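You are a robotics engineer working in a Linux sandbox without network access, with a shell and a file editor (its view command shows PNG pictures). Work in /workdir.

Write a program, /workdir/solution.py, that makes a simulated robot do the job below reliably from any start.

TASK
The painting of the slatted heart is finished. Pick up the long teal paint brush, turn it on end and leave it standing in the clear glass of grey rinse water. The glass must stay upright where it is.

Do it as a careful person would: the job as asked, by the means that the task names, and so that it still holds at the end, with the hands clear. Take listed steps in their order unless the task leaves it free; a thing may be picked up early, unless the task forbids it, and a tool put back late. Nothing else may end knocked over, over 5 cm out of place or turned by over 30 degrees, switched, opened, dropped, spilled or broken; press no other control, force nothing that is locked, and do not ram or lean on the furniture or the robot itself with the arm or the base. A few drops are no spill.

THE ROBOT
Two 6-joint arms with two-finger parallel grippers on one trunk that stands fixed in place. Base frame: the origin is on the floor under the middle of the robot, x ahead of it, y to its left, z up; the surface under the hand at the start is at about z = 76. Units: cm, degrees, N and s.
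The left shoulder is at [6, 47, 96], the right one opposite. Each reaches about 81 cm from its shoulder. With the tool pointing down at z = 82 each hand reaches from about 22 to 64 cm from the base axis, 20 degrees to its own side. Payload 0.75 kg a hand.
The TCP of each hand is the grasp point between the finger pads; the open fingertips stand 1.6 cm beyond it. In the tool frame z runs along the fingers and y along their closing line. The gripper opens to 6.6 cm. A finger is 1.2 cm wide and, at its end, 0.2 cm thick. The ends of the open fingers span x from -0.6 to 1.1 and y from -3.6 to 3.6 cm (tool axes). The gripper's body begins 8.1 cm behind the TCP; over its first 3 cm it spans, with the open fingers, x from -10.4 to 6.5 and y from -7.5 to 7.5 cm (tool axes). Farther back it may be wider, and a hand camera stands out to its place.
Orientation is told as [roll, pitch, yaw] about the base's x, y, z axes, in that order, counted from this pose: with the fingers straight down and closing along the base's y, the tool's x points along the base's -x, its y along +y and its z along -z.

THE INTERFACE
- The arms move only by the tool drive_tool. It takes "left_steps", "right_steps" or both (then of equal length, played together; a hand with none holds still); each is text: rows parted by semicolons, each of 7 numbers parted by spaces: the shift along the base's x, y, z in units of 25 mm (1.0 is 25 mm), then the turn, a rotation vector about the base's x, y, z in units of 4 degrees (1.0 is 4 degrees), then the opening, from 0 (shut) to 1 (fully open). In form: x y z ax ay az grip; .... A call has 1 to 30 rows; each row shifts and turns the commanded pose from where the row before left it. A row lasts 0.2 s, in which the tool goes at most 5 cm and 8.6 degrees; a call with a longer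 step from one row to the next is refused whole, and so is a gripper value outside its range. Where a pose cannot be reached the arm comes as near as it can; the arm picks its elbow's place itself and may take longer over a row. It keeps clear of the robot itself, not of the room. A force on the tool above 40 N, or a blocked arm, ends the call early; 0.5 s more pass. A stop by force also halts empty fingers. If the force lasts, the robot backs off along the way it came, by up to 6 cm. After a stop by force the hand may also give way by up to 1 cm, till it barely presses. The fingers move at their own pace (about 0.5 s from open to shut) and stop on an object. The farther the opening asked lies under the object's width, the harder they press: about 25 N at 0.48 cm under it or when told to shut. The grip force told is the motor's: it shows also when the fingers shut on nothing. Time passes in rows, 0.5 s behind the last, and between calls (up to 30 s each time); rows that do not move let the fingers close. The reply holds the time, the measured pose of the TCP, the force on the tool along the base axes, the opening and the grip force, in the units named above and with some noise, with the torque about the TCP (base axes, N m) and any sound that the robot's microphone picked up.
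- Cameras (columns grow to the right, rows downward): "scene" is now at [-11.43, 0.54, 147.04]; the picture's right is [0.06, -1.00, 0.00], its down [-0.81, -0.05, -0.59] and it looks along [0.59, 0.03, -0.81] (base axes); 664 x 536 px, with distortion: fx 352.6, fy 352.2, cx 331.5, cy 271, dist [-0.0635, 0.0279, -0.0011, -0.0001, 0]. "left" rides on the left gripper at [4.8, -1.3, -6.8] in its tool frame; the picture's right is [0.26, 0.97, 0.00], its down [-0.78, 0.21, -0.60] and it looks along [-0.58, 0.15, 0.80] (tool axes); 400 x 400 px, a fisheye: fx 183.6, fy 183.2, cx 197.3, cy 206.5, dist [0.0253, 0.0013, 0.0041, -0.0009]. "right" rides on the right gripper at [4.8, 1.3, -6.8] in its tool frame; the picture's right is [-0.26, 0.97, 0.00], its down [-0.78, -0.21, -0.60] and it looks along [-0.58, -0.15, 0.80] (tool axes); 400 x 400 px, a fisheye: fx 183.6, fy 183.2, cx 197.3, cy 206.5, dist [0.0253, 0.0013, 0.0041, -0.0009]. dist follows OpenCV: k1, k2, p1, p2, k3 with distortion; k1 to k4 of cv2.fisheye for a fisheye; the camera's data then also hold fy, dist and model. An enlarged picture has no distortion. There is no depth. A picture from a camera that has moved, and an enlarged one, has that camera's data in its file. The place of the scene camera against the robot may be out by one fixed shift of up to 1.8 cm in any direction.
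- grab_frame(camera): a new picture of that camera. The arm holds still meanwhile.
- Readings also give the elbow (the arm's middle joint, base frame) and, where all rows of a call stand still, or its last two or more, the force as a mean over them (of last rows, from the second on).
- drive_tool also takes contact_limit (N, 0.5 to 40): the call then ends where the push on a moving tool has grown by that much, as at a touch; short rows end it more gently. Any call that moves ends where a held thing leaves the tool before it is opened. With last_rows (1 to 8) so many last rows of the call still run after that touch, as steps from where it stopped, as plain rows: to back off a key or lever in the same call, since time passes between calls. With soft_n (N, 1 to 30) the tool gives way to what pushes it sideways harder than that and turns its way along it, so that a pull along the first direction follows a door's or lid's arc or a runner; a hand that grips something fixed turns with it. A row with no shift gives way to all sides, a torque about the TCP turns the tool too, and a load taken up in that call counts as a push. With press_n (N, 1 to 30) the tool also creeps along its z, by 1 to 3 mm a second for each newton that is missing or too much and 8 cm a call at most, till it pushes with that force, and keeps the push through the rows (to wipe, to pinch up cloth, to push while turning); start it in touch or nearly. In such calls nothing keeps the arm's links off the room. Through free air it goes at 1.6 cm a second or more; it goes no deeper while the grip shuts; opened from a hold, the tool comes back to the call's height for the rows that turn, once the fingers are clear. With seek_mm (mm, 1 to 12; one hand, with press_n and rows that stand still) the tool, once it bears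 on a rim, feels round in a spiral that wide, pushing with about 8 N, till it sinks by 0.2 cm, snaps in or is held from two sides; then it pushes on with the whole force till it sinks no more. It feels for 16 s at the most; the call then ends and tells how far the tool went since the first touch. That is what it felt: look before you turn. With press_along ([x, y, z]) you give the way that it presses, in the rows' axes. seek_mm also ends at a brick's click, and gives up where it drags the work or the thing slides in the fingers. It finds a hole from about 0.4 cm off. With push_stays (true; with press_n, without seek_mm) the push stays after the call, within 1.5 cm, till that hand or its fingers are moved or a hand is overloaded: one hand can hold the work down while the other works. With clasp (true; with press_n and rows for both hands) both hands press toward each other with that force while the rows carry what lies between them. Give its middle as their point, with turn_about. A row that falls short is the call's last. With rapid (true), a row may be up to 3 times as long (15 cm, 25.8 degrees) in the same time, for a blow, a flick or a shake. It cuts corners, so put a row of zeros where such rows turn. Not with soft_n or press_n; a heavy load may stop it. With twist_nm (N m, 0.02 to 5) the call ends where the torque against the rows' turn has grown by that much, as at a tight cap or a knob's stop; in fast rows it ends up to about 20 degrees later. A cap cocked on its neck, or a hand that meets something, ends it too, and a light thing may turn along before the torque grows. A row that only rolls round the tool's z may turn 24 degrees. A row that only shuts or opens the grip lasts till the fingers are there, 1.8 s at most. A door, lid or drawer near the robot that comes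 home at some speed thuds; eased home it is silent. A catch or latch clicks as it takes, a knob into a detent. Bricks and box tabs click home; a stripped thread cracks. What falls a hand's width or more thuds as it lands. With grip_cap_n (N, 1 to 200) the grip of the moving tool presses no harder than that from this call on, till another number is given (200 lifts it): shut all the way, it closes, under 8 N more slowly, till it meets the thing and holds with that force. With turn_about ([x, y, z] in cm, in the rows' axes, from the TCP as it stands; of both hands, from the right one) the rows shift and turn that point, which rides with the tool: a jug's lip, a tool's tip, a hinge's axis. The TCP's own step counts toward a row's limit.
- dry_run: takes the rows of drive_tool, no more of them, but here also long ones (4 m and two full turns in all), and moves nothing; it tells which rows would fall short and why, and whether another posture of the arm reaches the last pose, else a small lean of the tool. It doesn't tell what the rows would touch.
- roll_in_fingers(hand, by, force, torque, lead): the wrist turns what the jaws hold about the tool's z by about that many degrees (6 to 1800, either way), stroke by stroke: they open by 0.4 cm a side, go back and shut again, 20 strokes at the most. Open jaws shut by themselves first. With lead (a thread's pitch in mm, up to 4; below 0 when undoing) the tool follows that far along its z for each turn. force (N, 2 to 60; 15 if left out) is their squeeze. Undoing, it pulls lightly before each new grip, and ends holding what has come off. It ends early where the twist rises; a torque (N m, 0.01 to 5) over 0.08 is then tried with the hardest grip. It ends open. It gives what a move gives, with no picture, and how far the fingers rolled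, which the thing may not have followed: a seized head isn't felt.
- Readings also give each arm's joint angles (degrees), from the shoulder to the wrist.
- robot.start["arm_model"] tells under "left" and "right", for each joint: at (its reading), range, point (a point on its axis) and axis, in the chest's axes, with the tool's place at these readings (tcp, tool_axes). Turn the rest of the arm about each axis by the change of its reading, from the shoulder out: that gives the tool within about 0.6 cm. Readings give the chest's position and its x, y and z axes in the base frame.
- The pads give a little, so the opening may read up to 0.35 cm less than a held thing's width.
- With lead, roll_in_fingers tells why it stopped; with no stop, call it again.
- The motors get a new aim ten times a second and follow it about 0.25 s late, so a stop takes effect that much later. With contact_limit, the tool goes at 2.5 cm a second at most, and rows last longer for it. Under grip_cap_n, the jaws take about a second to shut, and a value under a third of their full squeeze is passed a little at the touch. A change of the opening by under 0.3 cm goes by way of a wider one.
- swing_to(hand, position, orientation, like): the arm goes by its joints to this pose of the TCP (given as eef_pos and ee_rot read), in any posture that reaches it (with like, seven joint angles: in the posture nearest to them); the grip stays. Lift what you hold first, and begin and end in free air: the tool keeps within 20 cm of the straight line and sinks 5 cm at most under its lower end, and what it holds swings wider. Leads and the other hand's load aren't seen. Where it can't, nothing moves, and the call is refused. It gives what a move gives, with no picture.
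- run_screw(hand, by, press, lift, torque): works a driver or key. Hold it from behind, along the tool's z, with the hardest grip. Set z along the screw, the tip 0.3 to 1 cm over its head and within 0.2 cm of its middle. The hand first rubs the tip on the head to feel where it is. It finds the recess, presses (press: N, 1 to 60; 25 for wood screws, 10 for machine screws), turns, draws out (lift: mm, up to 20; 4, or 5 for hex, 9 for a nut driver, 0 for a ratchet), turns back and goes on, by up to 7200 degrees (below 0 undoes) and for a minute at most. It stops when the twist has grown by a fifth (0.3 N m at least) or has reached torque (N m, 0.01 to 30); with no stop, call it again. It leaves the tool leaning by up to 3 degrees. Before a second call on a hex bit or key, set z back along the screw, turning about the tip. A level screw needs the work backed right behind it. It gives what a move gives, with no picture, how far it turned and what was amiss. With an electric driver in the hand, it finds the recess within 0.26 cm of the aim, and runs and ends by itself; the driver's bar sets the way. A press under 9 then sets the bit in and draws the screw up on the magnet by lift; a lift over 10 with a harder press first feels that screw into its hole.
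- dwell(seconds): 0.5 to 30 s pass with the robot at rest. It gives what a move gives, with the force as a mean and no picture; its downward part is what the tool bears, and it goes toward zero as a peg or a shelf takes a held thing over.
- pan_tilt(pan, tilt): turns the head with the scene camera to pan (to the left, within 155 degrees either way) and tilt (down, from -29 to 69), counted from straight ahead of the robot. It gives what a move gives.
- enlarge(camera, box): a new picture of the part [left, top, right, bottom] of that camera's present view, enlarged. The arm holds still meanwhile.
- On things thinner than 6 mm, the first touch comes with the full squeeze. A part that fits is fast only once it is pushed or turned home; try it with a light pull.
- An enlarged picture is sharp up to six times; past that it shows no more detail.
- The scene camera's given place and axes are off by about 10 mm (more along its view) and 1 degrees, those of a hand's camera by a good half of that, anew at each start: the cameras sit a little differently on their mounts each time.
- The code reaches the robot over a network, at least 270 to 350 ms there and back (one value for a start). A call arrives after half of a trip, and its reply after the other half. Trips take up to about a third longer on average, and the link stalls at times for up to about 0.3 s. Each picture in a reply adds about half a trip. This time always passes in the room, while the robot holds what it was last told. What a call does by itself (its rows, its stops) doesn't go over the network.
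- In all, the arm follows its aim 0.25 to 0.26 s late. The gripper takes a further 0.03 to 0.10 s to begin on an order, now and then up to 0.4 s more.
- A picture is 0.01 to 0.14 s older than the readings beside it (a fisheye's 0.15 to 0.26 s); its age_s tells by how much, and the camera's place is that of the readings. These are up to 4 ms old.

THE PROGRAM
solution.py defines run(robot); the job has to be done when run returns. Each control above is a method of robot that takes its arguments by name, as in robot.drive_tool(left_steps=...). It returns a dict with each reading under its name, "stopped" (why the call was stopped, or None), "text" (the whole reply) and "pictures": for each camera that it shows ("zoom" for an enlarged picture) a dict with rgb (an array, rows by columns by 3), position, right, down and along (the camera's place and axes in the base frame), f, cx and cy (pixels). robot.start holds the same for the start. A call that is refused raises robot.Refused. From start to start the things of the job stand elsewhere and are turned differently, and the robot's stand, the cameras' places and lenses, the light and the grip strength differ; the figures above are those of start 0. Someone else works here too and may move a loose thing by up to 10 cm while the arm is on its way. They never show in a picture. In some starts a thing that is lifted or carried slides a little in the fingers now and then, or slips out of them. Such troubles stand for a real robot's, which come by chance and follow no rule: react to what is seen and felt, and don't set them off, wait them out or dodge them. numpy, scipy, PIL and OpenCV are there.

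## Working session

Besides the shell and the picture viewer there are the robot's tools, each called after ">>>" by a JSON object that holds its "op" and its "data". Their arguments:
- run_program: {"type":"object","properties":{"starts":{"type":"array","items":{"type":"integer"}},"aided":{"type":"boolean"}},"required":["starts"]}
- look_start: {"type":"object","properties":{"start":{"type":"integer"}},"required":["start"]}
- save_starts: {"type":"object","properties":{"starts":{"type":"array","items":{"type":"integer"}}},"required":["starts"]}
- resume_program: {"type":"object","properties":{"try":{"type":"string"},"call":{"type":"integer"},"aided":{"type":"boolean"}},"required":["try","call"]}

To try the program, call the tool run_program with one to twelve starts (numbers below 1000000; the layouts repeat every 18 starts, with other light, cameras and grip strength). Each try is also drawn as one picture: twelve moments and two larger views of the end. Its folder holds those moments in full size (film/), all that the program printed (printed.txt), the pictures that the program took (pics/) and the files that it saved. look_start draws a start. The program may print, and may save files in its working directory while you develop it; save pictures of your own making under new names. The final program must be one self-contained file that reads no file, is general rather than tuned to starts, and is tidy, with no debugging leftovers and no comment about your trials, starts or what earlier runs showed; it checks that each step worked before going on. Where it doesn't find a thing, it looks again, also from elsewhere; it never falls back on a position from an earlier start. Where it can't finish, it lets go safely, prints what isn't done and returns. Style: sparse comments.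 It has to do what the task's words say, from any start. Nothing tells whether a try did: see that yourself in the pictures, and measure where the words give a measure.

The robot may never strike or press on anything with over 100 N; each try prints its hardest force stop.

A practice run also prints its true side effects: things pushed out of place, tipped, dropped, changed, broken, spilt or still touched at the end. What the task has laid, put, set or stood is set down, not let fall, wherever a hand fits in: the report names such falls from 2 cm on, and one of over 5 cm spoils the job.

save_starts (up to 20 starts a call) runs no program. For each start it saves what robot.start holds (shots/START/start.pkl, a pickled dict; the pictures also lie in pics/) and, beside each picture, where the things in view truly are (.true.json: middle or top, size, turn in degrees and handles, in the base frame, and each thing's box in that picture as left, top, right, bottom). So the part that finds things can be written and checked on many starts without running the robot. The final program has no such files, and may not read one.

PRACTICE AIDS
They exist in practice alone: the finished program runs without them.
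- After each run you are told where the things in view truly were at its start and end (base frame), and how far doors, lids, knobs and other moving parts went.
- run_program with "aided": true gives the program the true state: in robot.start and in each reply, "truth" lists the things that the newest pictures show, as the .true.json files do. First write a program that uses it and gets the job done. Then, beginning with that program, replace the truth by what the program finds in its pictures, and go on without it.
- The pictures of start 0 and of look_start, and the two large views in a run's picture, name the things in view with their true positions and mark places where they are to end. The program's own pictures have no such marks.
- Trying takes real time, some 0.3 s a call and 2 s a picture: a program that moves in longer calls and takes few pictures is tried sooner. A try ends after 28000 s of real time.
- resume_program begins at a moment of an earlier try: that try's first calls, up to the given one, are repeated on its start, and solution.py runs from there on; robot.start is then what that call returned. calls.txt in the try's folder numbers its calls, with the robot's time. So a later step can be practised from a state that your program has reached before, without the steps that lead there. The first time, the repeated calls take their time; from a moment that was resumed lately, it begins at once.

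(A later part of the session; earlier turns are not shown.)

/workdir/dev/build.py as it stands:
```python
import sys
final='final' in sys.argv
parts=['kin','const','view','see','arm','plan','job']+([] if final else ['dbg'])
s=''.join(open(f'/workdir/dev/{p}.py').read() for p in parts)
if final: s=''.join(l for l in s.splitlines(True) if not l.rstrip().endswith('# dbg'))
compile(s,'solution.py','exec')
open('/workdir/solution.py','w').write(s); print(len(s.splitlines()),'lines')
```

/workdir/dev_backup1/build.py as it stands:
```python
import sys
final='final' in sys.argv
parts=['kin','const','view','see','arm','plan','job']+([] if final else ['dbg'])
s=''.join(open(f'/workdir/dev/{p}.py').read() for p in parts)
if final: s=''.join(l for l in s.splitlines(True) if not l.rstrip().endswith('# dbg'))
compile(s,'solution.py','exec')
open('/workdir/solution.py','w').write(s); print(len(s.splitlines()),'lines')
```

```bash
cd /workdir; python3 dev/build.py final; wc -l solution.py; sed -n 1,420p solution.py
```

```text
1156 lines
1156 solution.py
from collections import namedtuple
from copy import copy
from itertools import product

import cv2
import numpy as np
from scipy.optimize import least_squares
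from scipy.spatial.transform import Rotation

UP = np.array([0.0, 0.0, 1.0])
TOOL_DOWN = np.diag([-1.0, 1.0, -1.0])


def unit(v):
    v = np.asarray(v, float)
    return v / np.maximum(np.linalg.norm(v, axis=-1, keepdims=True), 1e-9)


def turn(axis, degrees):
    return cv2.Rodrigues(unit(axis) * np.radians(degrees))[0]


def rotvec(R):
    return Rotation.from_matrix(R).as_rotvec(degrees=True)


def angle_about(axis, a, b):
    a, b = a - axis * (a @ axis), b - axis * (b @ axis)
    return np.degrees(np.arctan2(np.cross(a, b) @ axis, a @ b))


def heading(degrees):
    return np.array([np.cos(np.radians(degrees)), np.sin(np.radians(degrees)), 0.0])


def degrees_between(a, b):
    return np.degrees(np.arccos(np.clip(unit(a) @ unit(b), -1, 1)))


def frame(x, z):
    """The rotation whose first column is along x and whose third is nearest to z."""
    x = unit(x)
    z = unit(z - x * (x @ z))
    return np.column_stack([x, np.cross(z, x), z])


def excess(value):
    return np.maximum(value, 0.0)


def softened(residuals):
    """Residuals whose squares grow only slowly for outliers."""
    return np.sign(residuals) * np.sqrt(np.log1p(np.square(residuals)))


class Chain:
    """Kinematics of one arm: waist, shoulder, elbow and a spherical wrist."""

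    MOVING = [0, 1, 3, 4, 5, 6]

    def __init__(self, model, chest_at, chest_axes):
        C = np.array(chest_axes, float).T
        self.zero = np.array(model["at"], float)[self.MOVING]
        self.limits = np.array(model["range"], float)[self.MOVING]
        self.points = np.array(model["point"], float)[self.MOVING] @ C.T + chest_at
        self.axes = unit(np.array(model["axis"], float)[self.MOVING] @ C.T)
        self.tcp = C @ np.array(model["tcp"], float) + chest_at
        self.R = Rotation.from_matrix(C @ np.array(model["tool_axes"], float).T).as_matrix()
        # Restate the model with a straight wrist, where the wrist angles are Euler angles.
        q = self.zero * [1, 1, 1, 0, 0, 0]
        self.tcp, self.R, self.points, self.axes = self.forward(q)
        self.zero = q
        self.shoulder = self.points[1]
        self.wrist_in_tool = self.R.T @ (self.points[4] - self.tcp)

    def forward(self, q):
        R, t = np.eye(3), np.zeros(3)
        points, axes = [], []
        for point, axis, change in zip(self.points, self.axes, q - self.zero):
            points.append(R @ point + t)
            axes.append(R @ axis)
            step = turn(axis, change)
            R, t = R @ step, t + R @ (point - step @ point)
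        return R @ self.tcp + t, R @ self.R, np.array(points), np.array(axes)

    def solve(self, p, R):
        """The joints that put the tool at (p, R), elbow up and wrist bent its usual way; or None."""
        S, E, W = self.points[[1, 2, 4]]
        a = self.axes
        goal = p + R @ self.wrist_in_tool - S
        upper, fore, span = np.linalg.norm([E - S, W - E, goal], axis=1)
        cosine = (upper ** 2 + fore ** 2 - span ** 2) / (2 * upper * fore)
        if abs(cosine) >= 1:
            return None
        bend = angle_about(a[2], S - E, W - E)
        d1 = angle_about(a[0], W - S, goal)
        d3 = np.sign(bend) * np.degrees(np.arccos(cosine)) - bend
        R1, R3 = turn(a[0], d1), turn(a[2], d3)
        d2 = angle_about(a[1], E - S + R3 @ (W - E), R1.T @ goal)
        rest = (R1 @ turn(a[1], d2) @ R3).T @ R @ self.R.T
        q5 = degrees_between(rest @ a[5], a[5])
        R5 = turn(a[4], q5)
        q4 = angle_about(a[3], R5 @ a[5], rest @ a[5])
        q6 = angle_about(a[5], a[4], (turn(a[3], q4) @ R5).T @ rest @ a[4])
        q = self.zero + [d1, d2, d3, q4, q5, q6]
        return q if self.margin(q) > 0 else None

    def nearest(self, p, R, like, bend=0):
        """(p, R, q) as near to the pose as the joints allow; with no R, the wrist keeps its angles.

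        The elbow stays bent by `bend`, since a stretched arm reads its own friction as a great force.
        """
        low, high = (self.limits + [5, -5]).T
        low[[2, 4]] = np.clip(bend, 25, 50), 8
        q = None if R is None else self.solve(p, R)
        if q is not None and np.abs(q - like).max() < 45 and all((low < q) & (q < high)):
            return p, R, q

        def misses(q):
            at, turned = self.forward(q)[:2]
            if R is None:
                return np.r_[at - p, (q - like) * [0.1, 0.1, 0.1, 1, 1, 1]]
            return np.r_[at - p, 0.35 * rotvec(turned @ R.T), 0.02 * (q - like)]

        q = least_squares(misses, np.clip(like, low + 0.1, high - 0.1), bounds=(low, high), ftol=1e-4).x
        return *self.forward(q)[:2], q

    def margin(self, q):
        return min((q - self.limits[:, 0]).min(), (self.limits[:, 1] - q).min())


AHEAD, LEFT = np.eye(3)[:2]
TABLE, MID_TABLE = 76.0, 39.0
PLATE_EDGE, PLATE_TOP = 19.7, 83.0

# The brush, in cm from the tip of its bristles. The collar parts the ferrule from the handle.
BRUSH_LENGTH, COLLAR, GRIP_AT = 23.9, 5.7, 15.5
LYING = TABLE + 0.4
GRIP_POINT = np.array([0.0, 0.0, 1.25])

RIM, RIM_RADIUS, GLASS_DEPTH = TABLE + 9.1, 3.8, 8.0
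LEAN, TIP_OFFSET = 23.0, 1.1
HOVER = 8.0

# Spheres (x, y, z, radius) round the gripper, in the tool frame.
FINGERS = np.array([[0.2, y, z, r] for w, z, r in ((1.8, 0, 0.9), (2.6, -3, 1.6)) for y in (-w, w)])
PALM = np.array([
    [0, -3, -6.5, 2.4], [0, 3, -6.5, 2.4], [0, -5, -10, 3.1], [0, 5, -10, 3.1], [0, 0, -10, 3.5],
    [5, 0, -7, 2.2], [-5, 0, -10, 2.2], [-8, 0, -10.8, 3], [0, 0, -15, 4], [0, 0, -20, 4.5]])


TEAL, GOLD, SHADE, TINT, SHOWN = range(5)


def colour_maps(rgb):
    """Tealness, goldness, brightness and saturation, with the room's white as the unit."""
    rgb = np.asarray(rgb, np.float32)
    pixels = rgb[::3, ::3].reshape(-1, 3) + 1
    top = pixels.max(1)
    level = np.percentile(top, 90)
    pale = pixels[(top < 250) & (top > 0.5 * level) & (pixels.min(1) > 0.75 * top)]
    cast = np.median(pale / pale.max(1, keepdims=True), 0) if len(pale) > 50 else np.ones(3)
    r, g, b = np.moveaxis(rgb / (cast * max(level, 100)), -1, 0)
    shade = np.maximum(np.maximum(r, g), b)
    teal = np.minimum(g, b) - r - 0.5 * np.abs(g - b)
    gold = np.minimum(r - b, 2 * (g - b)) / (r + 0.1)
    tint = shade - np.minimum(np.minimum(r, g), b)
    return np.dstack([np.maximum(teal, 0), np.maximum(gold, 0), shade, tint]).astype(np.float32)


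class View:
    """A picture with its camera model."""

    def __init__(self, picture):
        self.maps = colour_maps(picture["rgb"])
        self.eye = np.array(picture["position"], float)
        self.axes = np.array([picture["right"], picture["down"], picture["along"]], float)
        self.focal = np.array([picture["f"], picture.get("fy", picture["f"])], float)
        self.middle = np.array([picture["cx"], picture["cy"]], float)
        self.fisheye = picture.get("model") == "fisheye"
        self.dist = np.array(picture.get("dist", np.zeros(5)), float)
        self.size = np.array(self.maps.shape[1::-1])

    def project(self, points):
        """Pixels of base-frame points, and whether each lies in the picture."""
        x, y, z = np.moveaxis((np.asarray(points, float) - self.eye) @ self.axes.T, -1, 0)
        k = self.dist
        if self.fisheye:
            r = np.maximum(np.hypot(x, y), 1e-9)
            t = np.arctan2(r, z)
            scale = t * np.polyval([*k[3::-1], 1], t * t) / r
            u, v, valid = x * scale, y * scale, t * self.focal[0] < 0.49 * self.size[0]
        else:
            x, y = x / np.maximum(z, 1e-3), y / np.maximum(z, 1e-3)
            r2 = x * x + y * y
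            scale = np.polyval([k[4], k[1], k[0], 1], r2)
            u = x * scale + 2 * k[2] * x * y + k[3] * (r2 + 2 * x * x)
            v = y * scale + 2 * k[3] * x * y + k[2] * (r2 + 2 * y * y)
            valid = (z > 0) & (r2 < 6)
        uv = np.stack([u, v], -1) * self.focal + self.middle
        return uv, valid & ((uv >= 1) & (uv <= self.size - 2)).all(-1)

    def sample(self, points):
        """The colour maps at a two-dimensional array of points; zero outside the picture."""
        uv, valid = self.project(points)
        uv = np.where(valid[..., None], uv, -9).astype(np.float32)
        return [*np.moveaxis(cv2.remap(self.maps, uv, None, cv2.INTER_LINEAR), -1, 0), valid]

    def pixel_size(self, point):
        return np.linalg.norm(point - self.eye) / self.focal[0]

    def onto_plane(self, points, origin, normal):
        rays = points - self.eye
        return self.eye + rays * ((origin - self.eye) @ normal / (rays @ normal))[..., None]

    def anchored(self, centre, normal, at):
        """This view, moved so that a ring that it shows lies level with its centre at `at`."""
        R = cv2.Rodrigues(np.cross(normal, UP))[0]
        view = copy(self)
        view.eye, view.axes = at + R @ (self.eye - centre), self.axes @ R.T
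        return view


def grid(origin, first, second, along_first, along_second):
    return origin + along_first[:, None, None] * first + along_second[None, :, None] * second


Brush = namedtuple("Brush", "collar axis score collar_seen")


def brush_line(brush):
    return brush.collar - np.linspace(-COLLAR, BRUSH_LENGTH - COLLAR, 24)[:, None] * brush.axis


def read_line(view, point, axis, side, span):
    """Along a line: how much it looks like handle and ferrule, and the handle's offset from it."""
    across = np.arange(-18, 19) * 0.1
    maps = view.sample(grid(point, axis, side, span, across))
    core = np.abs(across) < 0.45
    teal, gold = (
        m[:, core].max(1) - np.maximum(m[:, :3].mean(1), m[:, -3:].mean(1)) for m in maps[:2])
    teal, gold = np.clip((teal - 0.03) / 0.05, 0, 1), np.clip((gold - 0.08) / 0.12, 0, 1)
    clear = maps[SHOWN][:, core].all(1) & (maps[SHADE][:, core].max(1) > 0.33)
    weight = np.clip(maps[TEAL] - 0.5 * maps[TEAL].max(1, keepdims=True), 0, 0.06)
    weight = weight * (np.abs(across) < 1.1) + 1e-9
    return teal, gold, clear | (teal > 0.5), weight @ across / weight.sum(1)


def match_brush(view, point, axis, normal, reach, expected):
    """Slide the brush's colour pattern along a line and fit the line to the handle."""
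    step = 0.1
    s = np.arange(-270, 271) * step + COLLAR
    handle = (s > COLLAR + 1.4) & (s < BRUSH_LENGTH)
    ferrule = (s > 1.1) & (s < COLLAR - 0.3)
    beyond = ((s > -3) & (s < COLLAR)) | ((s > BRUSH_LENGTH + 0.3) & (s < BRUSH_LENGTH + 8))
    span = np.arange(-reach - 28, reach + 28, step)
    for _ in range(3):
        side = np.cross(normal, axis)
        teal, gold, clear, offset = read_line(view, point, -axis, side, span)
        score = step * (np.correlate((2 * teal - 1) * clear, handle, "same")
                        + np.correlate((2 * gold - 1) * clear, ferrule, "same")
                        - np.correlate(teal, beyond, "same"))
        bias = 0.03 * np.abs(span - (point - expected) @ axis)
        best = np.argmax(score - bias)
        at = span[best]
        use = (teal > 0.5) & (span > at) & (span < at + BRUSH_LENGTH - COLLAR)
        if use.sum() < 25:
            return Brush(point, axis, 0.0, False)
        weight = np.ones(use.sum())
        for _ in range(4):
            slope, shift = np.polyfit(span[use] - at, offset[use], 1, w=weight)
            weight = 1 / np.hypot(1, (offset[use] - shift - slope * (span[use] - at)) / 0.05)
        point, axis = point - at * axis + shift * side, unit(axis - slope * side)
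    near = np.flatnonzero(np.abs(span - at) < 2.5)
    change = np.cumsum((gold - teal)[near]) * step
    seen = change.max() > 0.6 and change.max() - change[-1] > 0.5
    if seen:
        gap = span[near][change > change.max() - 0.06]
        point = point - ((gap[0] + gap[-1]) / 2 - at) * axis
    return Brush(point, axis, score[best], seen)


def find_brush(view, origin, normal, reach, like=None, least=9.0):
    """The brush in a plane, within `reach` of `origin`; `like` settles what the picture can't."""
    first = unit(np.cross(normal, np.eye(3)[np.argmin(np.abs(normal))]))
    second = np.cross(normal, first)
    step = 0.2
    span = np.arange(-reach, reach, step)
    teal = view.sample(grid(origin, first, second, span, span))[TEAL]
    mask = (cv2.morphologyEx(teal, cv2.MORPH_TOPHAT, np.ones((11, 11))) > 0.06).astype(np.uint8)
    rows, columns = np.indices(mask.shape)
    found = []
    for _ in range(4):
        lines = cv2.HoughLines(mask, 2, np.pi / 180, 25)
        if lines is None:
            break
        rho, theta = lines[0, 0].astype(float)
        on_line = np.abs(columns * np.cos(theta) + rows * np.sin(theta) - rho) < 5
        cells = np.argwhere(on_line & (mask > 0)) * step - reach
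        mask[on_line] = 0
        point = origin + np.median(cells, 0) @ [first, second]
        axis = np.cos(theta) * first - np.sin(theta) * second
        across = np.cross(normal, axis)
        point += across * np.median((origin + cells @ [first, second] - point) @ across)
        for way in (axis, -axis):
            found.append(match_brush(view, point, way, normal, 12, like.collar if like else point))
    found = [b for b in found if b.score >= least]
    return max(found, key=lambda b: b.score + (2 * b.axis @ like.axis if like else 0), default=None)


def shifted(image, rows, columns):
    move = np.float32([[1, 0, columns], [0, 1, rows]])
    return cv2.warpAffine(image, move, image.shape[::-1], flags=cv2.WARP_INVERSE_MAP | cv2.INTER_LINEAR)


def ring_candidates(view, origin, reach, stretches):
    """Places in the rim's plane where a thin dark ring of the rim's size shows."""
    step = 0.2 if reach > 20 else 0.125
    away = unit((origin - view.eye) * [1, 1, 0])
    side = np.cross(UP, away)
    span = np.arange(-reach - 5, reach + 5, step)
    shade = view.sample(grid(origin, away, side, span, span))[SHADE]
    shade = np.log(cv2.GaussianBlur(shade, (0, 0), 0.6) + 0.05)
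    ways = np.array([heading(a)[:2] for a in np.arange(0, 180, 10)]) / step
    ridges = []
    for way in ways:
        depth = np.minimum(shifted(shade, *0.45 * way), shifted(shade, *-0.45 * way)) - shade
        ridge = cv2.dilate(np.clip(depth / 0.08, 0, 1), np.ones((3, 3)))
        ridges.append(ridge - cv2.blur(ridge, (int(2.5 / step),) * 2))
    found = []
    for stretch in stretches:
        score = sum(shifted(ridge, *sign * RIM_RADIUS * way * stretch)
                    for ridge, way in zip(ridges, ways) for sign in (1, -1)) / (2 * len(ways))
        peaks = (score == cv2.dilate(score, np.ones((15, 15)))) & (score > 0.15)
        for i, j in np.argwhere(peaks):
            found.append((score[i, j], origin + span[i] * away + span[j] * side, stretch))
    return sorted(found, key=lambda c: -c[0])


def fit_rim(view, centre, stretch, tilt_doubt):
    """Centre and normal of the rim as this camera sees it, and the share of it that shows."""
    away = unit((centre - view.eye) * [1, 1, 0])
    side = np.cross(UP, away)
    angles = np.linspace(0, 2 * np.pi, 90, endpoint=False)[:, None]
    spokes = np.cos(angles) * stretch[0] * away + np.sin(angles) * stretch[1] * side
    start, normal = centre, UP
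    half = int(np.clip(2 * view.pixel_size(centre), 0.25, 0.5) / 0.025)
    x = np.zeros(5)

    def pose(x):
        return start + x[:3], unit([x[3], x[4], 1])

    def misses(x, points):
        centre, normal = pose(x)
        return np.linalg.norm(view.onto_plane(points, centre, normal) - centre, axis=1) - RIM_RADIUS

    for window in (20, 12, 8):
        radii = RIM_RADIUS + 0.025 * np.arange(-window - half, window + half + 1)
        points = centre + spokes[:, None] * radii[:, None]
        shade = np.log(cv2.GaussianBlur(view.sample(points)[SHADE], (9, 1), 1.5) + 0.05)
        depth = np.minimum(shade[:, :-2 * half], shade[:, 2 * half:]) - shade[:, half:-half]
        dark = points[np.arange(len(points)), depth.argmax(1) + half][depth.max(1) > 0.04]
        if len(dark) < 20:
            return centre, normal, 0.0
        x = least_squares(
            lambda x: np.r_[softened(misses(x, dark) / 0.06), x[2] / 3, x[3:] / tilt_doubt], x).x
        centre, normal = pose(x)
        first = unit(np.cross(side, normal))
        spokes = np.cos(angles) * first + np.sin(angles) * np.cross(normal, first)
    return centre, normal, (np.abs(misses(x, dark)) < 0.04 + 0.008 * half).sum() / len(spokes)


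def holds_grey_water(view, centre, normal):
    side = unit(np.cross(normal, centre - view.eye))
    maps = view.sample(grid(centre, -normal, side, np.linspace(3.5, 7, 8), np.linspace(-2.4, 2.4, 9)))
    grey = (maps[SHADE] > 0.25) & (maps[SHADE] < 0.8) & (maps[TINT] < 0.16) & (maps[GOLD] < 0.1)
    return grey.mean() > 0.4


def find_rim(view, origin, reach, loose=False):
    """The glass's rim near `origin`, as (centre, normal); `loose` allows for a hand camera's errors."""
    stretches = [(1.0, 1.0)]
    if loose:
        stretches = [(a * b, a) for a in (0.86, 0.93, 1, 1.07, 1.15) for b in (0.86, 0.93, 1, 1.07, 1.15)]
    best, found = 0.5, None
    tried = []
    for _, centre, stretch in ring_candidates(view, origin, reach, stretches):
        if all(np.linalg.norm(centre - other) > 0.6 for other in tried) and holds_grey_water(view, centre, UP):
            tried.append(centre)
            centre, normal, share = fit_rim(view, centre, stretch, 0.06 if loose else 0.002)
            if share > best and abs(centre[2] - RIM) < 8 and normal[2] > 0.97:
                best, found = share, (centre, normal)
            if best > 0.8 or len(tried) >= 5:
                break
    return found


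def sight_planes(view, brush):
    """Normals of the plane through the eye and the brush, and of the one across its collar."""
    ray = unit(brush.collar - view.eye)
    normal = unit(np.cross(ray, brush.axis))
    return normal, np.cross(normal, ray)


def find_raised_brush(view, like, plane=None):
    """The brush in the air near `like`, or anywhere in the plane with the normal `plane`."""
    middle = like.collar - 6 * like.axis
    ray = unit(middle - view.eye)
    normals = [unit(ray - like.axis * (ray @ like.axis))]
    if plane is not None and abs(plane @ ray) > 0.25:
        normals.append(plane)
    found = [find_brush(view, middle, normal, 17, like, least=6.0) for normal in normals]
    return max(filter(None, found), key=lambda b: b.score, default=None)


def crosses_rim(view, brush, glass):
    """Whether a brush that seems to lie on the table might be standing in the glass instead."""
    points = view.onto_plane(brush_line(brush), glass, UP)
    return np.linalg.norm(points - glass, axis=1).min() < RIM_RADIUS + 2
```

```bash
cd /workdir; sed -n 420,800p solution.py
```

```text
def is_bare_table(view, spot, removed):
    """Whether the view shows white table all round a spot, but for a brush since removed."""
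    points = grid(spot.collar, spot.axis, np.cross(UP, spot.axis), np.arange(-21, 10, 0.5), np.arange(-5, 5, 0.5))
    maps = view.sample(points)
    bare = (maps[SHADE] > max(0.75 * np.percentile(maps[SHADE], 80), 0.55)) & (maps[TINT] < 0.1)
    offset = points - removed.collar
    covered = (np.abs(offset @ np.cross(UP, removed.axis)) < 3) & (np.abs(offset @ removed.axis + 6) < 14)
    return (bare | covered & (maps[SHADE] > 0.3)).mean() > 0.98


class Setback(Exception):
    """A step did not work out; the job starts over from a safe state."""


class FalseAlarm(Setback):
    """A stop by force in free air, where the joints' friction is all that an outstretched arm feels."""


def clearance(balls, glass):
    """The least gap between spheres and the table, the robot's plate or the glass."""
    x, y, z, r = balls.T
    to_plate = np.hypot(excess(x - PLATE_EDGE), excess(z - PLATE_TOP))
    to_table = np.where(r > 2, z - TABLE, np.inf)
    gaps = [to_plate, to_table]
    if glass is not None:
        gaps.append(np.hypot(excess(np.hypot(x - glass[0], y - glass[1]) - 4), excess(z - RIM)))
    return (np.min(gaps, 0) - r).min()


def gap_between(balls, others):
    distance = np.linalg.norm(balls[:, None, :3] - others[:, :3], axis=-1)
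    return (distance - balls[:, 3:] - others[:, 3]).min()


def hidden_share(balls, eye, points):
    """The share of the points that the spheres hide from the eye."""
    rays, to_ball = unit(points - eye), balls[:, :3] - eye
    along = np.clip(rays @ to_ball.T, 0, np.linalg.norm(points - eye, axis=1)[:, None])
    miss = np.linalg.norm(along[..., None] * rays[:, None] - to_ball, axis=-1)
    return (miss < balls[:, 3] + 1).any(1).mean()


def in_steps(start, poses, speed):
    """Poses along straight lines through `poses`, about `speed` cm apart."""
    steps = []
    for (p0, R0), (p, R) in zip([start] + poses, poses):
        spin = rotvec(R @ R0.T)
        angle = np.linalg.norm(spin)
        count = max(1, round(max(np.linalg.norm(p - p0) / speed, angle / 5.5)))
        steps += [(p0 + t * (p - p0), turn(spin, t * angle) @ R0) for t in np.arange(1, count + 1) / count]
    return steps


class Arm:
    def __init__(self, robot, readings, name):
        self.robot, self.readings, self.name = robot, readings, name
        self.chain = Chain(readings["arm_model"][name], np.array(readings["chest position"]),
                           readings["chest axes"])
        self.aim = self.pose()
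        self.opening = 1.0
        self.hold = None
        camera = View(readings["pictures"][name])
        self.eye = self.aim[1].T @ (camera.eye - self.aim[0])
        self.gaze = self.aim[1].T @ camera.axes[2]

    def read(self, key):
        return self.readings[f"{self.name}_{key}"]

    def pose(self):
        turned = Rotation.from_euler("xyz", self.read("ee_rot"), degrees=True)
        return np.array(self.read("eef_pos"), float), turned.as_matrix() @ TOOL_DOWN

    def joints(self):
        return np.array(self.read("joint angles"), float)[Chain.MOVING]

    def balls(self, q):
        p, R, points, _ = self.chain.forward(q)
        hand = np.vstack([FINGERS, PALM])
        forearm = np.linspace(points[2], points[4], 6)[:-1]
        return np.c_[np.vstack([p + hand[:, :3] @ R.T, forearm]), np.r_[hand[:, 3], [3.5] * 5]]

    def bulk(self, q):
        """The arm's spheres, and one for a held brush, which may turn any way in the fingers."""
        if not self.hold:
            return self.balls(q)
        return np.vstack([self.balls(q), [*self.chain.forward(q)[0], self.hold.length - 1]])

    def passing_gap(self, goal, obstacles):
        return min(gap_between(self.bulk(q), obstacles) for q in np.linspace(self.joints(), goal, 8))

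    def strain(self, q, glass):
        """How ill a posture suits: little room, a stretched arm, a straight wrist, a joint's end."""
        if q is None or q[2] < 28 or q[4] < 15 or self.chain.margin(q) < 7:
            return np.inf
        room = clearance(self.balls(q), glass)
        if room < 0.8:
            return np.inf
        return (excess(2.8 - room) + 0.1 * excess(50 - q[2]) + 0.08 * excess(30 - q[4])
                + 0.1 * excess(15 - self.chain.margin(q)))

    def send(self, steps):
        for first in range(0, len(steps), 30):
            poses = [self.aim] + steps[first:first + 30]
            rows = [[*(p - p0) / 2.5, *rotvec(R @ R0.T) / 4, self.opening]
                    for (p0, R0), (p, R) in zip(poses, poses[1:])]
            text = "; ".join(" ".join(f"{value:.4f}" for value in row) for row in rows)
            reply = self.robot.drive_tool(**{f"{self.name}_steps": text})
            self.readings.update(reply)
            self.aim = poses[-1]
            p, R = self.pose()
            astray = np.linalg.norm(p - self.aim[0]) > 6 or np.linalg.norm(rotvec(R @ self.aim[1].T)) > 10
            if reply["stopped"] or astray or "out of reach" in reply["text"]:
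                self.aim = p, R
                if "force" in str(reply["stopped"]) and self.joints()[2] < 55 and self.height_over_table() > 3:
                    raise FalseAlarm(f"{self.name} arm: {reply['stopped']}")
                raise Setback(f"{self.name} arm: {reply['stopped'] or 'it fell short'}")
            if self.hold and not self.grips_something():
                raise Setback("the brush slipped out of the fingers")

    def drive(self, poses, speed=2.0, bend=0):
        """Lead the commanded pose through `poses`, giving way where a joint would reach its end."""
        q, steps = self.joints(), []
        for pose in in_steps(self.aim, poses, speed):
            p, R, q = self.chain.nearest(*pose, q, bend)
            steps.append((p, R))
        for _ in range(4):
            try:
                return self.send(in_steps(self.aim, steps, 3.0))
            except FalseAlarm:
                passed = np.argmin([len(in_steps(self.aim, [pose], 1.0)) for pose in steps])
                steps = in_steps(self.aim, steps[min(passed + 1, len(steps) - 1):], 1.0)
        raise Setback(f"{self.name} arm: it is stopped again and again")

    def grips_something(self):
        return self.read("grip_width") > 0.22

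    def height_over_table(self):
        """How far the lowest corner of the fingertips stands above the table."""
        p, R = self.pose()
        return p[2] + 1.6 * R[2, 2] - np.abs(R[2, :2]) @ [0.6, self.read("grip_width") / 2 + 0.2] - TABLE

    def move(self, p, R=None, speed=2.0, tries=1, tolerance=0.25):
        """Bring the measured pose to (p, R), making up for the lag of the soft joints."""
        for _ in range(tries):
            at, turned = self.pose()
            lead = self.aim[1] if R is None else R @ turned.T @ self.aim[1]
            self.drive([(self.aim[0] + p - at, lead)], speed)
            if np.linalg.norm(self.pose()[0] - p) < tolerance:
                return

    def shift(self, by, speed=2.0, rest=0):
        self.drive([(self.aim[0] + by, self.aim[1])] * (1 + rest), speed)

    def rise(self, height):
        p, R = self.aim
        if self.pose()[0][2] < height - 3:
            self.drive([(p + UP * (height + 2 - p[2]), R)], bend=self.joints()[2] - 10)

    def fingers(self, opening, rest=1):
        self.opening = opening
        self.send([self.aim] * rest)

    def travel(self, goal, glass, obstacles):
        """Go to a posture: the wrist by its joints, the tool on a line that bows up if it needs room."""
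        first, _, start = self.chain.nearest(*self.aim, self.joints())
        last = self.chain.forward(goal)[0]
        # A load is carried over the table, well in from its edge.
        inward = np.clip(MID_TABLE - (first[0] + last[0]) / 2, 0, 8) if self.hold else 0

        def room(q):
            balls = self.bulk(q)
            return min(clearance(balls, glass), gap_between(balls, obstacles) + 2, 5.0)

        best, most = None, -np.inf
        for rise in (0, 5, 10, 16, 24):
            if most < 5 - 0.02 * rise:
                bow = rise * UP + inward * AHEAD
                route = [self.chain.nearest(first + t * (last - first) + np.sin(np.pi * t) * bow,
                                            None, start + t * (goal - start), min(start[2], goal[2]))
                         for t in np.linspace(0.1, 1, 10)]
                merit = np.mean([room(q) for _, _, q in route]) - 0.02 * rise
                if merit > most:
                    best, most = route, merit
        self.drive([pose[:2] for pose in best], speed=2.5)


Grip = namedtuple("Grip", "pitch roll length")
Hold = namedtuple("Hold", "axis length")
Placing = namedtuple("Placing", "cost R lean hover")
PLAIN_GRIP = Grip(0, 0, GRIP_AT)
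RELAY_COST = 4.0


def tip_in_tool(hold):
    return GRIP_POINT + hold.length * hold.axis


def fresh_hold(grip):
    return Hold(turn(LEFT, -grip.pitch) @ AHEAD, grip.length)


def grasp_pose(arm, brush, grip, like=None):
    """(p, R, q) of the grip on a lying brush, a little askew if the wrist's range demands it."""
    slant = turn(AHEAD, grip.roll) @ turn(LEFT, grip.pitch)
    for skew in (0, 4, -4, 8, -8, 12, -12):
        R = frame(turn(UP, skew) @ brush.axis, -UP) @ slant
        p = brush.collar - (grip.length - COLLAR) * brush.axis - R @ GRIP_POINT
        q = arm.chain.solve(p, R)
        if q is not None and arm.chain.margin(q) > (7 if like is None else 3):
            if like is None or np.abs(q - like).max() < 70:
                return p, R, q
    return None, None, None


def laying_arc(p, R, spot, grip):
    """Poses down to just above (p, R), slanted so that a dangling brush meets the table flat."""
    slant, poses = min(55, 60 - grip.pitch), []
    for angle in np.radians(np.linspace(85, 0, 12)):
        up, forward = (grip.length + 1) * np.array([np.sin(angle), 1 - np.cos(angle)])
        poses.append((p + (3 + up) * UP + forward * spot.axis, R @ turn(LEFT, slant * min(up / 7, 1))))
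    return poses


def awkwardness(grip):
    return (0.06 * abs(grip.pitch) + 0.1 * abs(grip.roll) + 0.3 * excess(abs(grip.roll) - 13)
            + 0.4 * abs(grip.length - GRIP_AT))


def plain_placing_costs(arms, glass, scene_eye):
    return [plan_placing(arm, fresh_hold(PLAIN_GRIP), glass, scene_eye, arm.joints()).cost for arm in arms]


def plan_grip(arms, brush, glass, scene_eye, failed):
    """The best (arm, grip) for the lying brush, and whether it can go straight on to the glass."""
    grips = [Grip(*values) for values in product(
        (0, 12, -12, 24, -24, 36, -36), (0, 7, -7, 13, -13, 20, -20, 27, -27), (GRIP_AT, 18, 20, 13, 10.5))]
    relay = RELAY_COST + min(plain_placing_costs(arms, glass, scene_eye))
    best, least, onward = None, np.inf, {}
    for grip, arm in product(sorted(grips, key=awkwardness), arms):
        if awkwardness(grip) >= least:
            break
        q = grasp_pose(arm, brush, grip)[2]
        cost = awkwardness(grip) + arm.strain(q, glass) + 1.5 * failed.count((arm, grip))
        if cost < least:
            key = arm, grip.pitch, grip.length
            if key not in onward:
                onward[key] = plan_placing(arm, fresh_hold(grip), glass, scene_eye, q).cost
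            cost += min(onward[key], relay)
            if cost < least:
                best, least = (arm, grip, onward[key] <= relay), cost
    return best


def leaning(lean, degrees=LEAN):
    """The way the bristles point when the handle leans towards `lean`."""
    return turn(np.cross(UP, lean), degrees) @ -UP


def tip_goal(glass, lean, height):
    return glass - TIP_OFFSET * lean + height * UP


def landmarks(glass, lean):
    """What a camera has to see: the rim, and the brush where it passes the rim."""
    ring = [glass + RIM_RADIUS * heading(a) for a in range(0, 360, 45)]
    return np.array(ring + [glass + 2 * lean + h * (UP + 0.35 * lean) for h in range(-2, 3)])


def plan_placing(arm, hold, glass, scene_eye, like):
    """The best way for the hand to lean the brush in the glass; its cost is infinite if none."""
    outward = angle_about(UP, AHEAD, glass - arm.chain.shoulder)
    in_hand = frame(hold.axis, np.cross(hold.axis, LEFT))
    best = Placing(np.inf, None, None, None)
    for swing, side in product((0, 15, -15, 30, -30, 45, -45), (-90, 90, -115, 115, -145, 145, 180, -60, 60)):
        lean = heading(outward + swing + side)
        axis = leaning(lean)
        R = frame(axis, heading(outward + swing)) @ in_hand.T
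        cost = (0.005 * abs(swing) + abs(np.cos(np.radians(side)))
                + 0.1 * excess(35 - degrees_between(axis, glass - scene_eye)))
        if cost >= best.cost:
            continue
        low, hover = (arm.chain.solve(tip_goal(glass, lean, height) - R @ tip_in_tool(hold), R)
                      for height in (-GLASS_DEPTH, HOVER))
        cost += arm.strain(low, glass) + 0.5 * arm.strain(hover, glass)
        if cost < best.cost and np.abs(hover - low).max() < 70:
            cost += 5 * hidden_share(arm.balls(low), scene_eye, landmarks(glass, lean))
            cost += 0.003 * np.abs(hover - like).sum()
            if cost < best.cost:
                best = Placing(cost, R, lean, hover)
    return best


def plan_watching(arm, holder, placing, glass, scene_eye, avoid=()):
    """A posture from which the free hand's camera sees the glass across the scene camera's view."""
    high = holder.balls(placing.hover)
    held = np.vstack([high, high - [0, 0, HOVER + GLASS_DEPTH, 0]])
    swept = np.vstack([held, [*holder.chain.forward(placing.hover)[0], 16]])
    marks = landmarks(glass, placing.lean)
    best, least = None, np.inf
    for bearing, distance in product(range(0, 360, 15), (28, 34, 42)):
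        eye = glass + distance * heading(bearing) + (6 + 0.4 * distance) * UP
        R = frame(glass + 15 * UP - eye, UP) @ frame(arm.gaze, np.cross(arm.gaze, LEFT)).T
        along = unit((glass - scene_eye) * [1, 1, 0]) @ heading(bearing)
        cost = 4 * along ** 2 + 0.08 * distance + 5 * hidden_share(held, eye, marks)
        q = arm.chain.solve(eye - R @ arm.eye, R)
        cost += arm.strain(q, glass)
        if cost < least:
            balls = arm.balls(q)
            room = gap_between(balls, swept)
            cost += 0.5 * excess(7 - room) + 0.01 * abs(q[3]) + 5 * hidden_share(balls, scene_eye, marks)
            cost += sum(3 * excess(1 - np.abs(q - tried).max() / 30) for tried in avoid)
            if room > 2 and cost < least:
                best, least = q, cost
    return best


class Job:
    def __init__(self, robot):
        self.robot = robot
        self.readings = dict(robot.start)
        self.arms = [Arm(robot, self.readings, name) for name in ("left", "right")]
        self.arm, self.free = self.arms
        self.scene = self.overview = View(robot.start["pictures"]["scene"])
        self.scene_error = np.zeros(3)
        self.glass = self.brush = self.grip = self.placing = self.watcher = None
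        self.failed_lookouts, self.failed_grips = [], []

    def look(self, camera):
        view = View(self.robot.grab_frame(camera=camera)["pictures"][camera])
        if camera == "scene":
            view.eye -= self.scene_error
            self.scene = view
        return view

    def look_closely(self, camera, whole, point, radius):
        """An enlarged picture of what lies round a point in the camera's `whole` view."""
        middle = whole.project(point)[0]
        half = radius / whole.pixel_size(point)
        box = np.clip([middle - half, middle + half], 0, whole.size)
        if (box[1] - box[0]).min() < 20:
            return whole
        reply = self.robot.enlarge(camera=camera, box=[int(v) for v in box.ravel()])
        view = View(reply["pictures"]["zoom"])
        view.eye = whole.eye.copy()
        return view

    def turn_head(self, pan, tilt):
        if np.abs(np.subtract(self.readings["head pan, tilt"], (pan, tilt))).max() > 2:
            self.readings.update(self.robot.pan_tilt(pan=pan, tilt=tilt))

    def travel(self, arm, goal):
        other = self.arms[arm is self.arms[0]]
        obstacles = other.bulk(other.joints())
        if self.placing and not arm.hold:
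            # The brush may be standing in the glass, leaning any way.
            obstacles = np.vstack([obstacles, [*self.glass, 15]])
        arm.travel(goal, self.glass, obstacles)

    def travel_in_turn(self, moves):
        """Move the arms one after the other, in the order that leaves them more room."""
        def room(order):
            (first, goal), (second, then) = order
            return min(first.passing_gap(goal, second.bulk(second.joints())),
                       second.passing_gap(then, first.bulk(goal)), 4.0)

        for arm, goal in max(moves, moves[::-1], key=room):
            self.travel(arm, goal)

    def go_above(self, arm, x=33, aside=40):
        p = np.array([x, aside * np.sign(arm.chain.shoulder[1]), 106.0])
        if np.linalg.norm(arm.pose()[0] - p) > 4:
            arm.rise(104)
            self.travel(arm, arm.chain.solve(p, TOOL_DOWN))

    def table_views(self):
        """Views of the table, from the plainest to the most roundabout."""
        self.turn_head(5, 48)
        self.overview = self.look("scene")
        yield self.overview
```

```bash
cd /workdir; sed -n 800,1160p solution.py
```

```text
        yield self.overview
        for x, y in product((32, 52), (-24, 0, 24)):
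            yield self.look_closely("scene", self.scene, np.array([x, y, TABLE]), 26)
        for pan in (-25, 30):
            self.turn_head(pan, 55)
            view = self.look("scene")
            self.turn_head(5, 48)
            self.scene = self.overview
            yield view
        for arm, (x, aside) in product(self.arms[::-1], ((32, 22), (30, 2), (44, 14))):
            self.go_above(arm, x, aside)
            view = self.look(arm.name)
            self.go_above(arm)
            yield view

    def survey(self):
        """Find the glass and the lying brush."""
        self.watcher = None
        for arm in self.arms:
            self.go_above(arm)
        brush = glass = None
        for view in self.table_views():
            brush = brush or find_brush(view, np.array([42, 0, LYING]), UP, 55)
            if brush and self.placing and crosses_rim(view, brush, self.glass):
                brush = None
            if glass is None and (rim := find_rim(view, np.array([42, 5, RIM]), 42, view.fisheye)):
                glass = view.onto_plane(rim[0], RIM * UP, UP)
            if brush and glass is not None:
                break
        else:
            raise Setback(f"the {'glass' if brush else 'brush'} is not to be seen")
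        if not self.brush or np.linalg.norm(brush.collar - self.brush.collar) > 2:
            self.failed_grips = []
        self.brush, self.glass, self.placing = brush, glass, None

    def look_down(self, leeway):
        """Correct the places of the brush and the glass by the picture of the nearing hand."""
        view, old = self.look(self.arm.name), self.brush
        seen = find_brush(view, old.collar - 6 * old.axis, UP, 20, old, least=5.0)
        shift = seen and (seen.collar - 9 * seen.axis) - (old.collar - 9 * old.axis)
        if not seen or degrees_between(seen.axis, old.axis) > 20 or np.linalg.norm(shift) > leeway:
            raise Setback("the brush is not where it was")
        # A small shift is the cameras' own error and holds for the glass too; a large one is a move.
        shift *= min(1, 0.4 * leeway / (np.linalg.norm(shift) + 1e-9))
        if np.linalg.norm((self.glass - view.eye)[:2]) < 20 and view.eye[2] > RIM + 8:
            if rim := find_rim(view, self.glass, 5, loose=True):
                shift = (rim[0] - self.glass) * [1, 1, 0]
        self.brush, self.glass, self.scene_error = seen, self.glass + shift, self.scene_error - shift

    def approach(self):
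        """Bring the open fingers down to the brush, looking again at each stage."""
        arm = self.arm
        p, R, q = grasp_pose(arm, self.brush, self.grip)
        arm.opening = 0.7
        self.travel(arm, arm.chain.nearest(p + 14 * UP, R, q, q[2] - 5)[2])
        for leeway, height, opening in ((7.0, 6.0, 0.6), (3.0, 2.4, 0.5)):
            self.look_down(leeway)
            p, R, q = grasp_pose(arm, self.brush, self.grip, arm.joints())
            if q is None or clearance(arm.balls(q), self.glass) < 0.3:
                raise Setback("there is no room to grip the brush this way")
            arm.opening = opening
            arm.move(p + (height + 1.5 * np.hypot(*R[2, :2])) * UP, R, tries=2, tolerance=0.35)

    def touch_table(self):
        """Feel for the table in small steps and leave the fingertips resting lightly on it."""
        arm, friction = self.arm, 6.0
        step = max(arm.height_over_table() - 1.1, 0.35)
        for _ in range(20):
            before = arm.pose()[0][2]
            arm.shift(-step * UP, speed=0.4, rest=1)
            push, step = arm.read("ft_force")[2], 0.35
            # The joints' friction reads as a push too, also while the hand sinks freely.
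            if before - arm.pose()[0][2] > 0.25:
                friction = np.clip(push, 6, 12)
            elif push > (friction + 5 if arm.height_over_table() < 1.3 else 22):
                arm.shift(0.6 * UP, rest=1)
                return
        raise Setback("the fingers did not find the table")

    def pick(self):
        arm = self.arm
        self.failed_grips.append((arm, self.grip))
        self.approach()
        self.touch_table()
        brush, view = self.brush, self.look(arm.name)
        seen = find_brush(view, brush.collar - 9 * brush.axis, UP, 12, brush, least=4.0)
        p, R = arm.pose()
        if not seen or abs((p + R @ GRIP_POINT - seen.collar) @ np.cross(UP, seen.axis)) > 1.3:
            raise Setback("the brush is not between the fingers")
        arm.fingers(0.24)
        if self.grip.roll:
            # The lower finger of a tilted hand rises as it shuts, so the hand has to follow it down.
            arm.shift(-1.3 * abs(R[2, 1]) * UP, rest=1)
        for _ in range(3):
            arm.fingers(0.0)
            if arm.read("grip_force") > 9:
                break
            arm.fingers(0.24)
        if not arm.grips_something() or arm.read("grip_width") > 1.1:
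            raise Setback("the fingers missed the brush")
        arm.hold = fresh_hold(self.grip)
        gaps = (brush_line(seen) - self.glass) * [1, 1, 0]
        gap = min(gaps, key=np.linalg.norm)
        arm.shift(5 * UP + unit(gap) * excess(RIM_RADIUS + 3 - np.linalg.norm(gap)), speed=1.0)
        self.failed_grips.pop()

    def held_brush(self):
        p, R = self.arm.pose()
        axis = R @ self.arm.hold.axis
        return Brush(p + R @ tip_in_tool(self.arm.hold) - COLLAR * axis, axis, 0.0, False)

    def sight(self, camera, whole, like, plane=None):
        """(view, brush) from one camera, with the view set right by the glass's rim; or None."""
        focus = 0.5 * (self.glass + like.collar - 3 * like.axis)
        radius = 12 + 0.3 * np.linalg.norm(like.collar - self.glass)
        found = []
        for reach in (7, 15):
            view = self.look_closely(camera, whole, focus, radius) if reach == 7 else self.look(camera)
            rim = find_rim(view, self.glass, reach, whole.fisheye)
            if rim:
                view = view.anchored(*rim, self.glass)
                brush = find_raised_brush(view, like, plane)
                if brush:
                    found.append((view, brush))
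                    if brush.score > 10:
                        break
        return max(found, key=lambda sight: sight[1].score, default=None)

    def sights(self, like, plane=None):
        return [self.sight("scene", self.scene, like, plane),
                self.sight(self.free.name, self.watcher, like, plane)]

    def measure(self):
        """Update the hold and the glass's place from both cameras; how many of them saw both."""
        (p, R), old = self.arm.pose(), self.arm.hold
        sights = [s for s in self.sights(self.held_brush(), R[:, 1]) if s]
        pivot = np.arctan2(old.axis[2], old.axis[0])

        def unpack(x):
            return Hold(unit([np.cos(x[0]), x[1], np.sin(x[0])]), x[2]), x[3:]

        def misses(x):
            hold, shift = unpack(x)
            axis = R @ hold.axis
            collar = p + R @ tip_in_tool(hold) - COLLAR * axis - shift
            terms = [(x[0] - pivot) / 0.7, x[1] / 0.06, (x[2] - old.length) / 1.2,
                     *shift[:2] / 4, (self.glass[2] + shift[2] - RIM) / 0.8]
            for view, brush in sights:
                along, across = sight_planes(view, brush)
                slide = (collar - view.eye) @ across
                terms += [(collar - view.eye) @ along / 0.15, axis @ along / 0.02,
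                          slide / 0.2 if brush.collar_seen else softened(slide)]
            return terms

        fit = min((least_squares(misses, [pivot + more, 0, old.length, 0, 0, 0])
                   for more in (0.0, 0.9)), key=lambda f: f.cost)
        if fit.cost > 25:
            return 0
        self.arm.hold, shift = unpack(fit.x)
        self.glass = self.glass + shift
        return len(sights)

    def post_watcher(self, holder_goal=None):
        """Take the free hand's camera to a new lookout."""
        failed = self.failed_lookouts
        failed.append(self.free.joints())
        q = plan_watching(self.free, self.arm, self.placing, self.glass, self.scene.eye, failed)
        if q is None:
            raise Setback("the free hand cannot get a view of the glass")
        failed.append(q)
        if holder_goal is None:
            self.travel(self.free, q)
        else:
            self.travel_in_turn([(self.free, q), (self.arm, holder_goal)])
        failed.pop()
        self.watcher = self.look(self.free.name)

    def tip_error(self, height):
        p, R = self.arm.pose()
        return tip_goal(self.glass, self.placing.lean, height) - p - R @ tip_in_tool(self.arm.hold)

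    def lean_error(self):
        return degrees_between(self.held_brush().axis, leaning(self.placing.lean))

    def lift_clear(self):
        self.arm.rise(RIM + self.arm.hold.length + 3)

    def hover(self):
        """Turn the brush on end and bring it over the glass."""
        arm, planned_for = self.arm, None
        self.lift_clear()
        for _ in range(10):
            moved = planned_for is None or np.linalg.norm(self.glass - planned_for) > 5
            if moved or self.lean_error() > 8:
                placing = plan_placing(arm, arm.hold, self.glass, self.scene.eye, arm.joints())
                if placing.R is None:
                    raise Setback("the glass is out of reach with the brush held this way")
                self.placing = placing
                if moved:
                    planned_for = self.glass
                    self.post_watcher(placing.hover)
                else:
                    self.travel(arm, placing.hover)
            lean = self.placing.lean
            R = cv2.Rodrigues(np.cross(self.held_brush().axis, leaning(lean)))[0] @ arm.pose()[1]
            arm.move(tip_goal(self.glass, lean, HOVER - 2) - R @ tip_in_tool(arm.hold), R, tries=2)
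            if self.measure() < 2:
                if self.lean_error() <= 8:
                    self.post_watcher()
            elif self.lean_error() < 4 and np.linalg.norm(self.tip_error(HOVER - 2)) < 2:
                return
        raise Setback("the brush could not be lined up with the glass")

    def lower(self):
        """Lower the bristles to the floor of the glass; False if the brush must be lined up anew."""
        arm = self.arm
        for height in (1.5, -2.5, 2.5 - GLASS_DEPTH, 0.3 - GLASS_DEPTH):
            for _ in range(3):
                arm.move(arm.pose()[0] + self.tip_error(height), speed=0.8, tries=3)
                seen = self.measure()
                error = self.tip_error(height)
                if self.lean_error() > 9 or np.hypot(*error[:2]) > 2.5 or (height > 0 and seen < 2):
                    return False
                if np.hypot(*error[:2]) < 0.8 and error[2] > -0.5:
                    break
        return True

    def let_go(self):
        """Ease the brush onto the rim, then draw the fingers back from it."""
        arm = self.arm
        arm.hold = None
        for opening in (0.2, 0.35, 0.6, 1.0):
            if opening > arm.opening:
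                arm.fingers(opening, rest=2)
        _, R = arm.pose()
        arm.shift(1.2 * R[:, 1] * (R[:, 1] @ self.placing.lean), speed=0.6)
        arm.shift(12 * unit(-R[:, 2] + UP * excess(0.2 + R[2, 2])), speed=1.2)
        arm.rise(108)

    def stand_brush(self):
        for _ in range(3):
            self.hover()
            if self.lower():
                return self.let_go()
            self.arm.shift(UP * excess(RIM + self.arm.hold.length + HOVER - self.arm.pose()[0][2]), speed=1.0)
        raise Setback("the brush could not be lowered into the glass")

    def stands_in_glass(self):
        """Whether two views show the brush rising steeply from inside the rim."""
        axis = leaning(self.placing.lean, 32)
        like = Brush(self.glass + 3.2 * self.placing.lean + 3 * axis, axis, 0.0, False)
        for count in range(0 if self.watcher else 2, 4):
            if count > 0:
                self.go_above(self.arm)
            if count > 1:
                self.post_watcher()
            sights = self.sights(like)
            if all(sights):
                normals = np.array([sight_planes(*s)[0] for s in sights])
                offsets = [n @ (view.eye - self.glass) for n, (view, _) in zip(normals, sights)]
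                crossing = np.linalg.lstsq(normals[:, :2], offsets, rcond=None)[0]
                axis = unit(np.cross(*normals))
                if np.hypot(*crossing) < RIM_RADIUS + 0.5 and abs(axis[2]) > 0.65:
                    return True
            if count and (all(sights) or not any(sights)):
                break
        return False

    def spare_spot(self, grip):
        """A bare place on the table from which the better placed hand can take the brush; or None."""
        taker = self.arms[np.argmin(plain_placing_costs(self.arms, self.glass, self.scene.eye))]
        best, least = None, np.inf
        for x, y, yaw in product((32, 38, 44), range(-24, 25, 6), range(0, 360, 45)):
            axis = heading(yaw)
            spot = Brush(np.array([x, y, LYING]) + 6 * axis, axis, 0.0, False)
            line = brush_line(spot)
            cost = excess(14 - np.linalg.norm((line - self.glass)[:, :2], axis=1).min())
            cost += 0.03 * np.hypot(x - MID_TABLE, y) + 0.5 * excess(28 - line[:, 0].min())
            if cost < least and is_bare_table(self.overview, spot, self.brush):
                p, R, q = grasp_pose(self.arm, spot, grip)
                if q is None:
                    continue
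                cost += self.arm.strain(q, self.glass)
                for pose in laying_arc(p, R, spot, grip)[:9:4]:
                    cost += min(0.3 * self.arm.strain(self.arm.chain.solve(*pose), self.glass), 3)
                cost += min(taker.strain(grasp_pose(taker, spot, PLAIN_GRIP)[2], self.glass), 8)
                if cost < least:
                    best, least = spot, cost
        return best

    def lay_down(self):
        arm, self.placing = self.arm, None
        self.lift_clear()
        grip = self.grip._replace(roll=0)
        spot = self.spare_spot(grip)
        if spot is None:
            spot, grip = self.brush, self.grip
        p, R, q = grasp_pose(arm, spot, grip)
        if q is None:
            raise Setback("there is no place to lay the brush down")
        self.go_above(self.free)
        arc = laying_arc(p, R, spot, grip)
        for pose in arc[::-1]:
            q = arm.chain.nearest(*pose, q, 40)[2]
        self.travel(arm, q)
        arm.drive(arc, speed=1.2, bend=40)
        self.touch_table()
        arm.hold = None
        arm.fingers(0.4, rest=2)

    def free_hands(self):
        """From any state, get both hands empty, open and raised."""
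        arm = self.arm
        if arm.hold and arm.grips_something():
            self.lay_down()
        elif self.placing and np.linalg.norm((arm.pose()[0] - self.glass)[:2]) < 10:
            self.let_go()
        arm.hold = None
        if arm.opening < 1:
            arm.fingers(max(arm.opening, 0.4))
            arm.rise(104)
            arm.fingers(1.0)

    def attempt(self):
        self.free_hands()
        if self.placing and self.stands_in_glass():
            return
        self.survey()
        plan = plan_grip(self.arms, self.brush, self.glass, self.scene.eye, self.failed_grips)
        if not plan:
            raise Setback("the brush lies out of reach")
        self.arm, self.grip, direct = plan
        self.free = self.arms[self.arm is self.arms[0]]
        self.pick()
        if not direct:
            raise Setback("the brush has to be laid down and gripped anew")
        self.stand_brush()
        if not self.stands_in_glass():
            raise Setback("the brush is not seen standing in the glass")


def run(robot):
    job = Job(robot)
    for _ in range(10):
        try:
            job.attempt()
            print("The brush stands in the glass.")
            return
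        except (Setback, robot.Refused) as trouble:
            print(f"Setback: {trouble}")
    for _ in range(3):
        try:
            job.free_hands()
            break
        except (Setback, robot.Refused) as trouble:
            print(f"Setback: {trouble}")
    print("Not done: the brush does not stand in the glass.")
```

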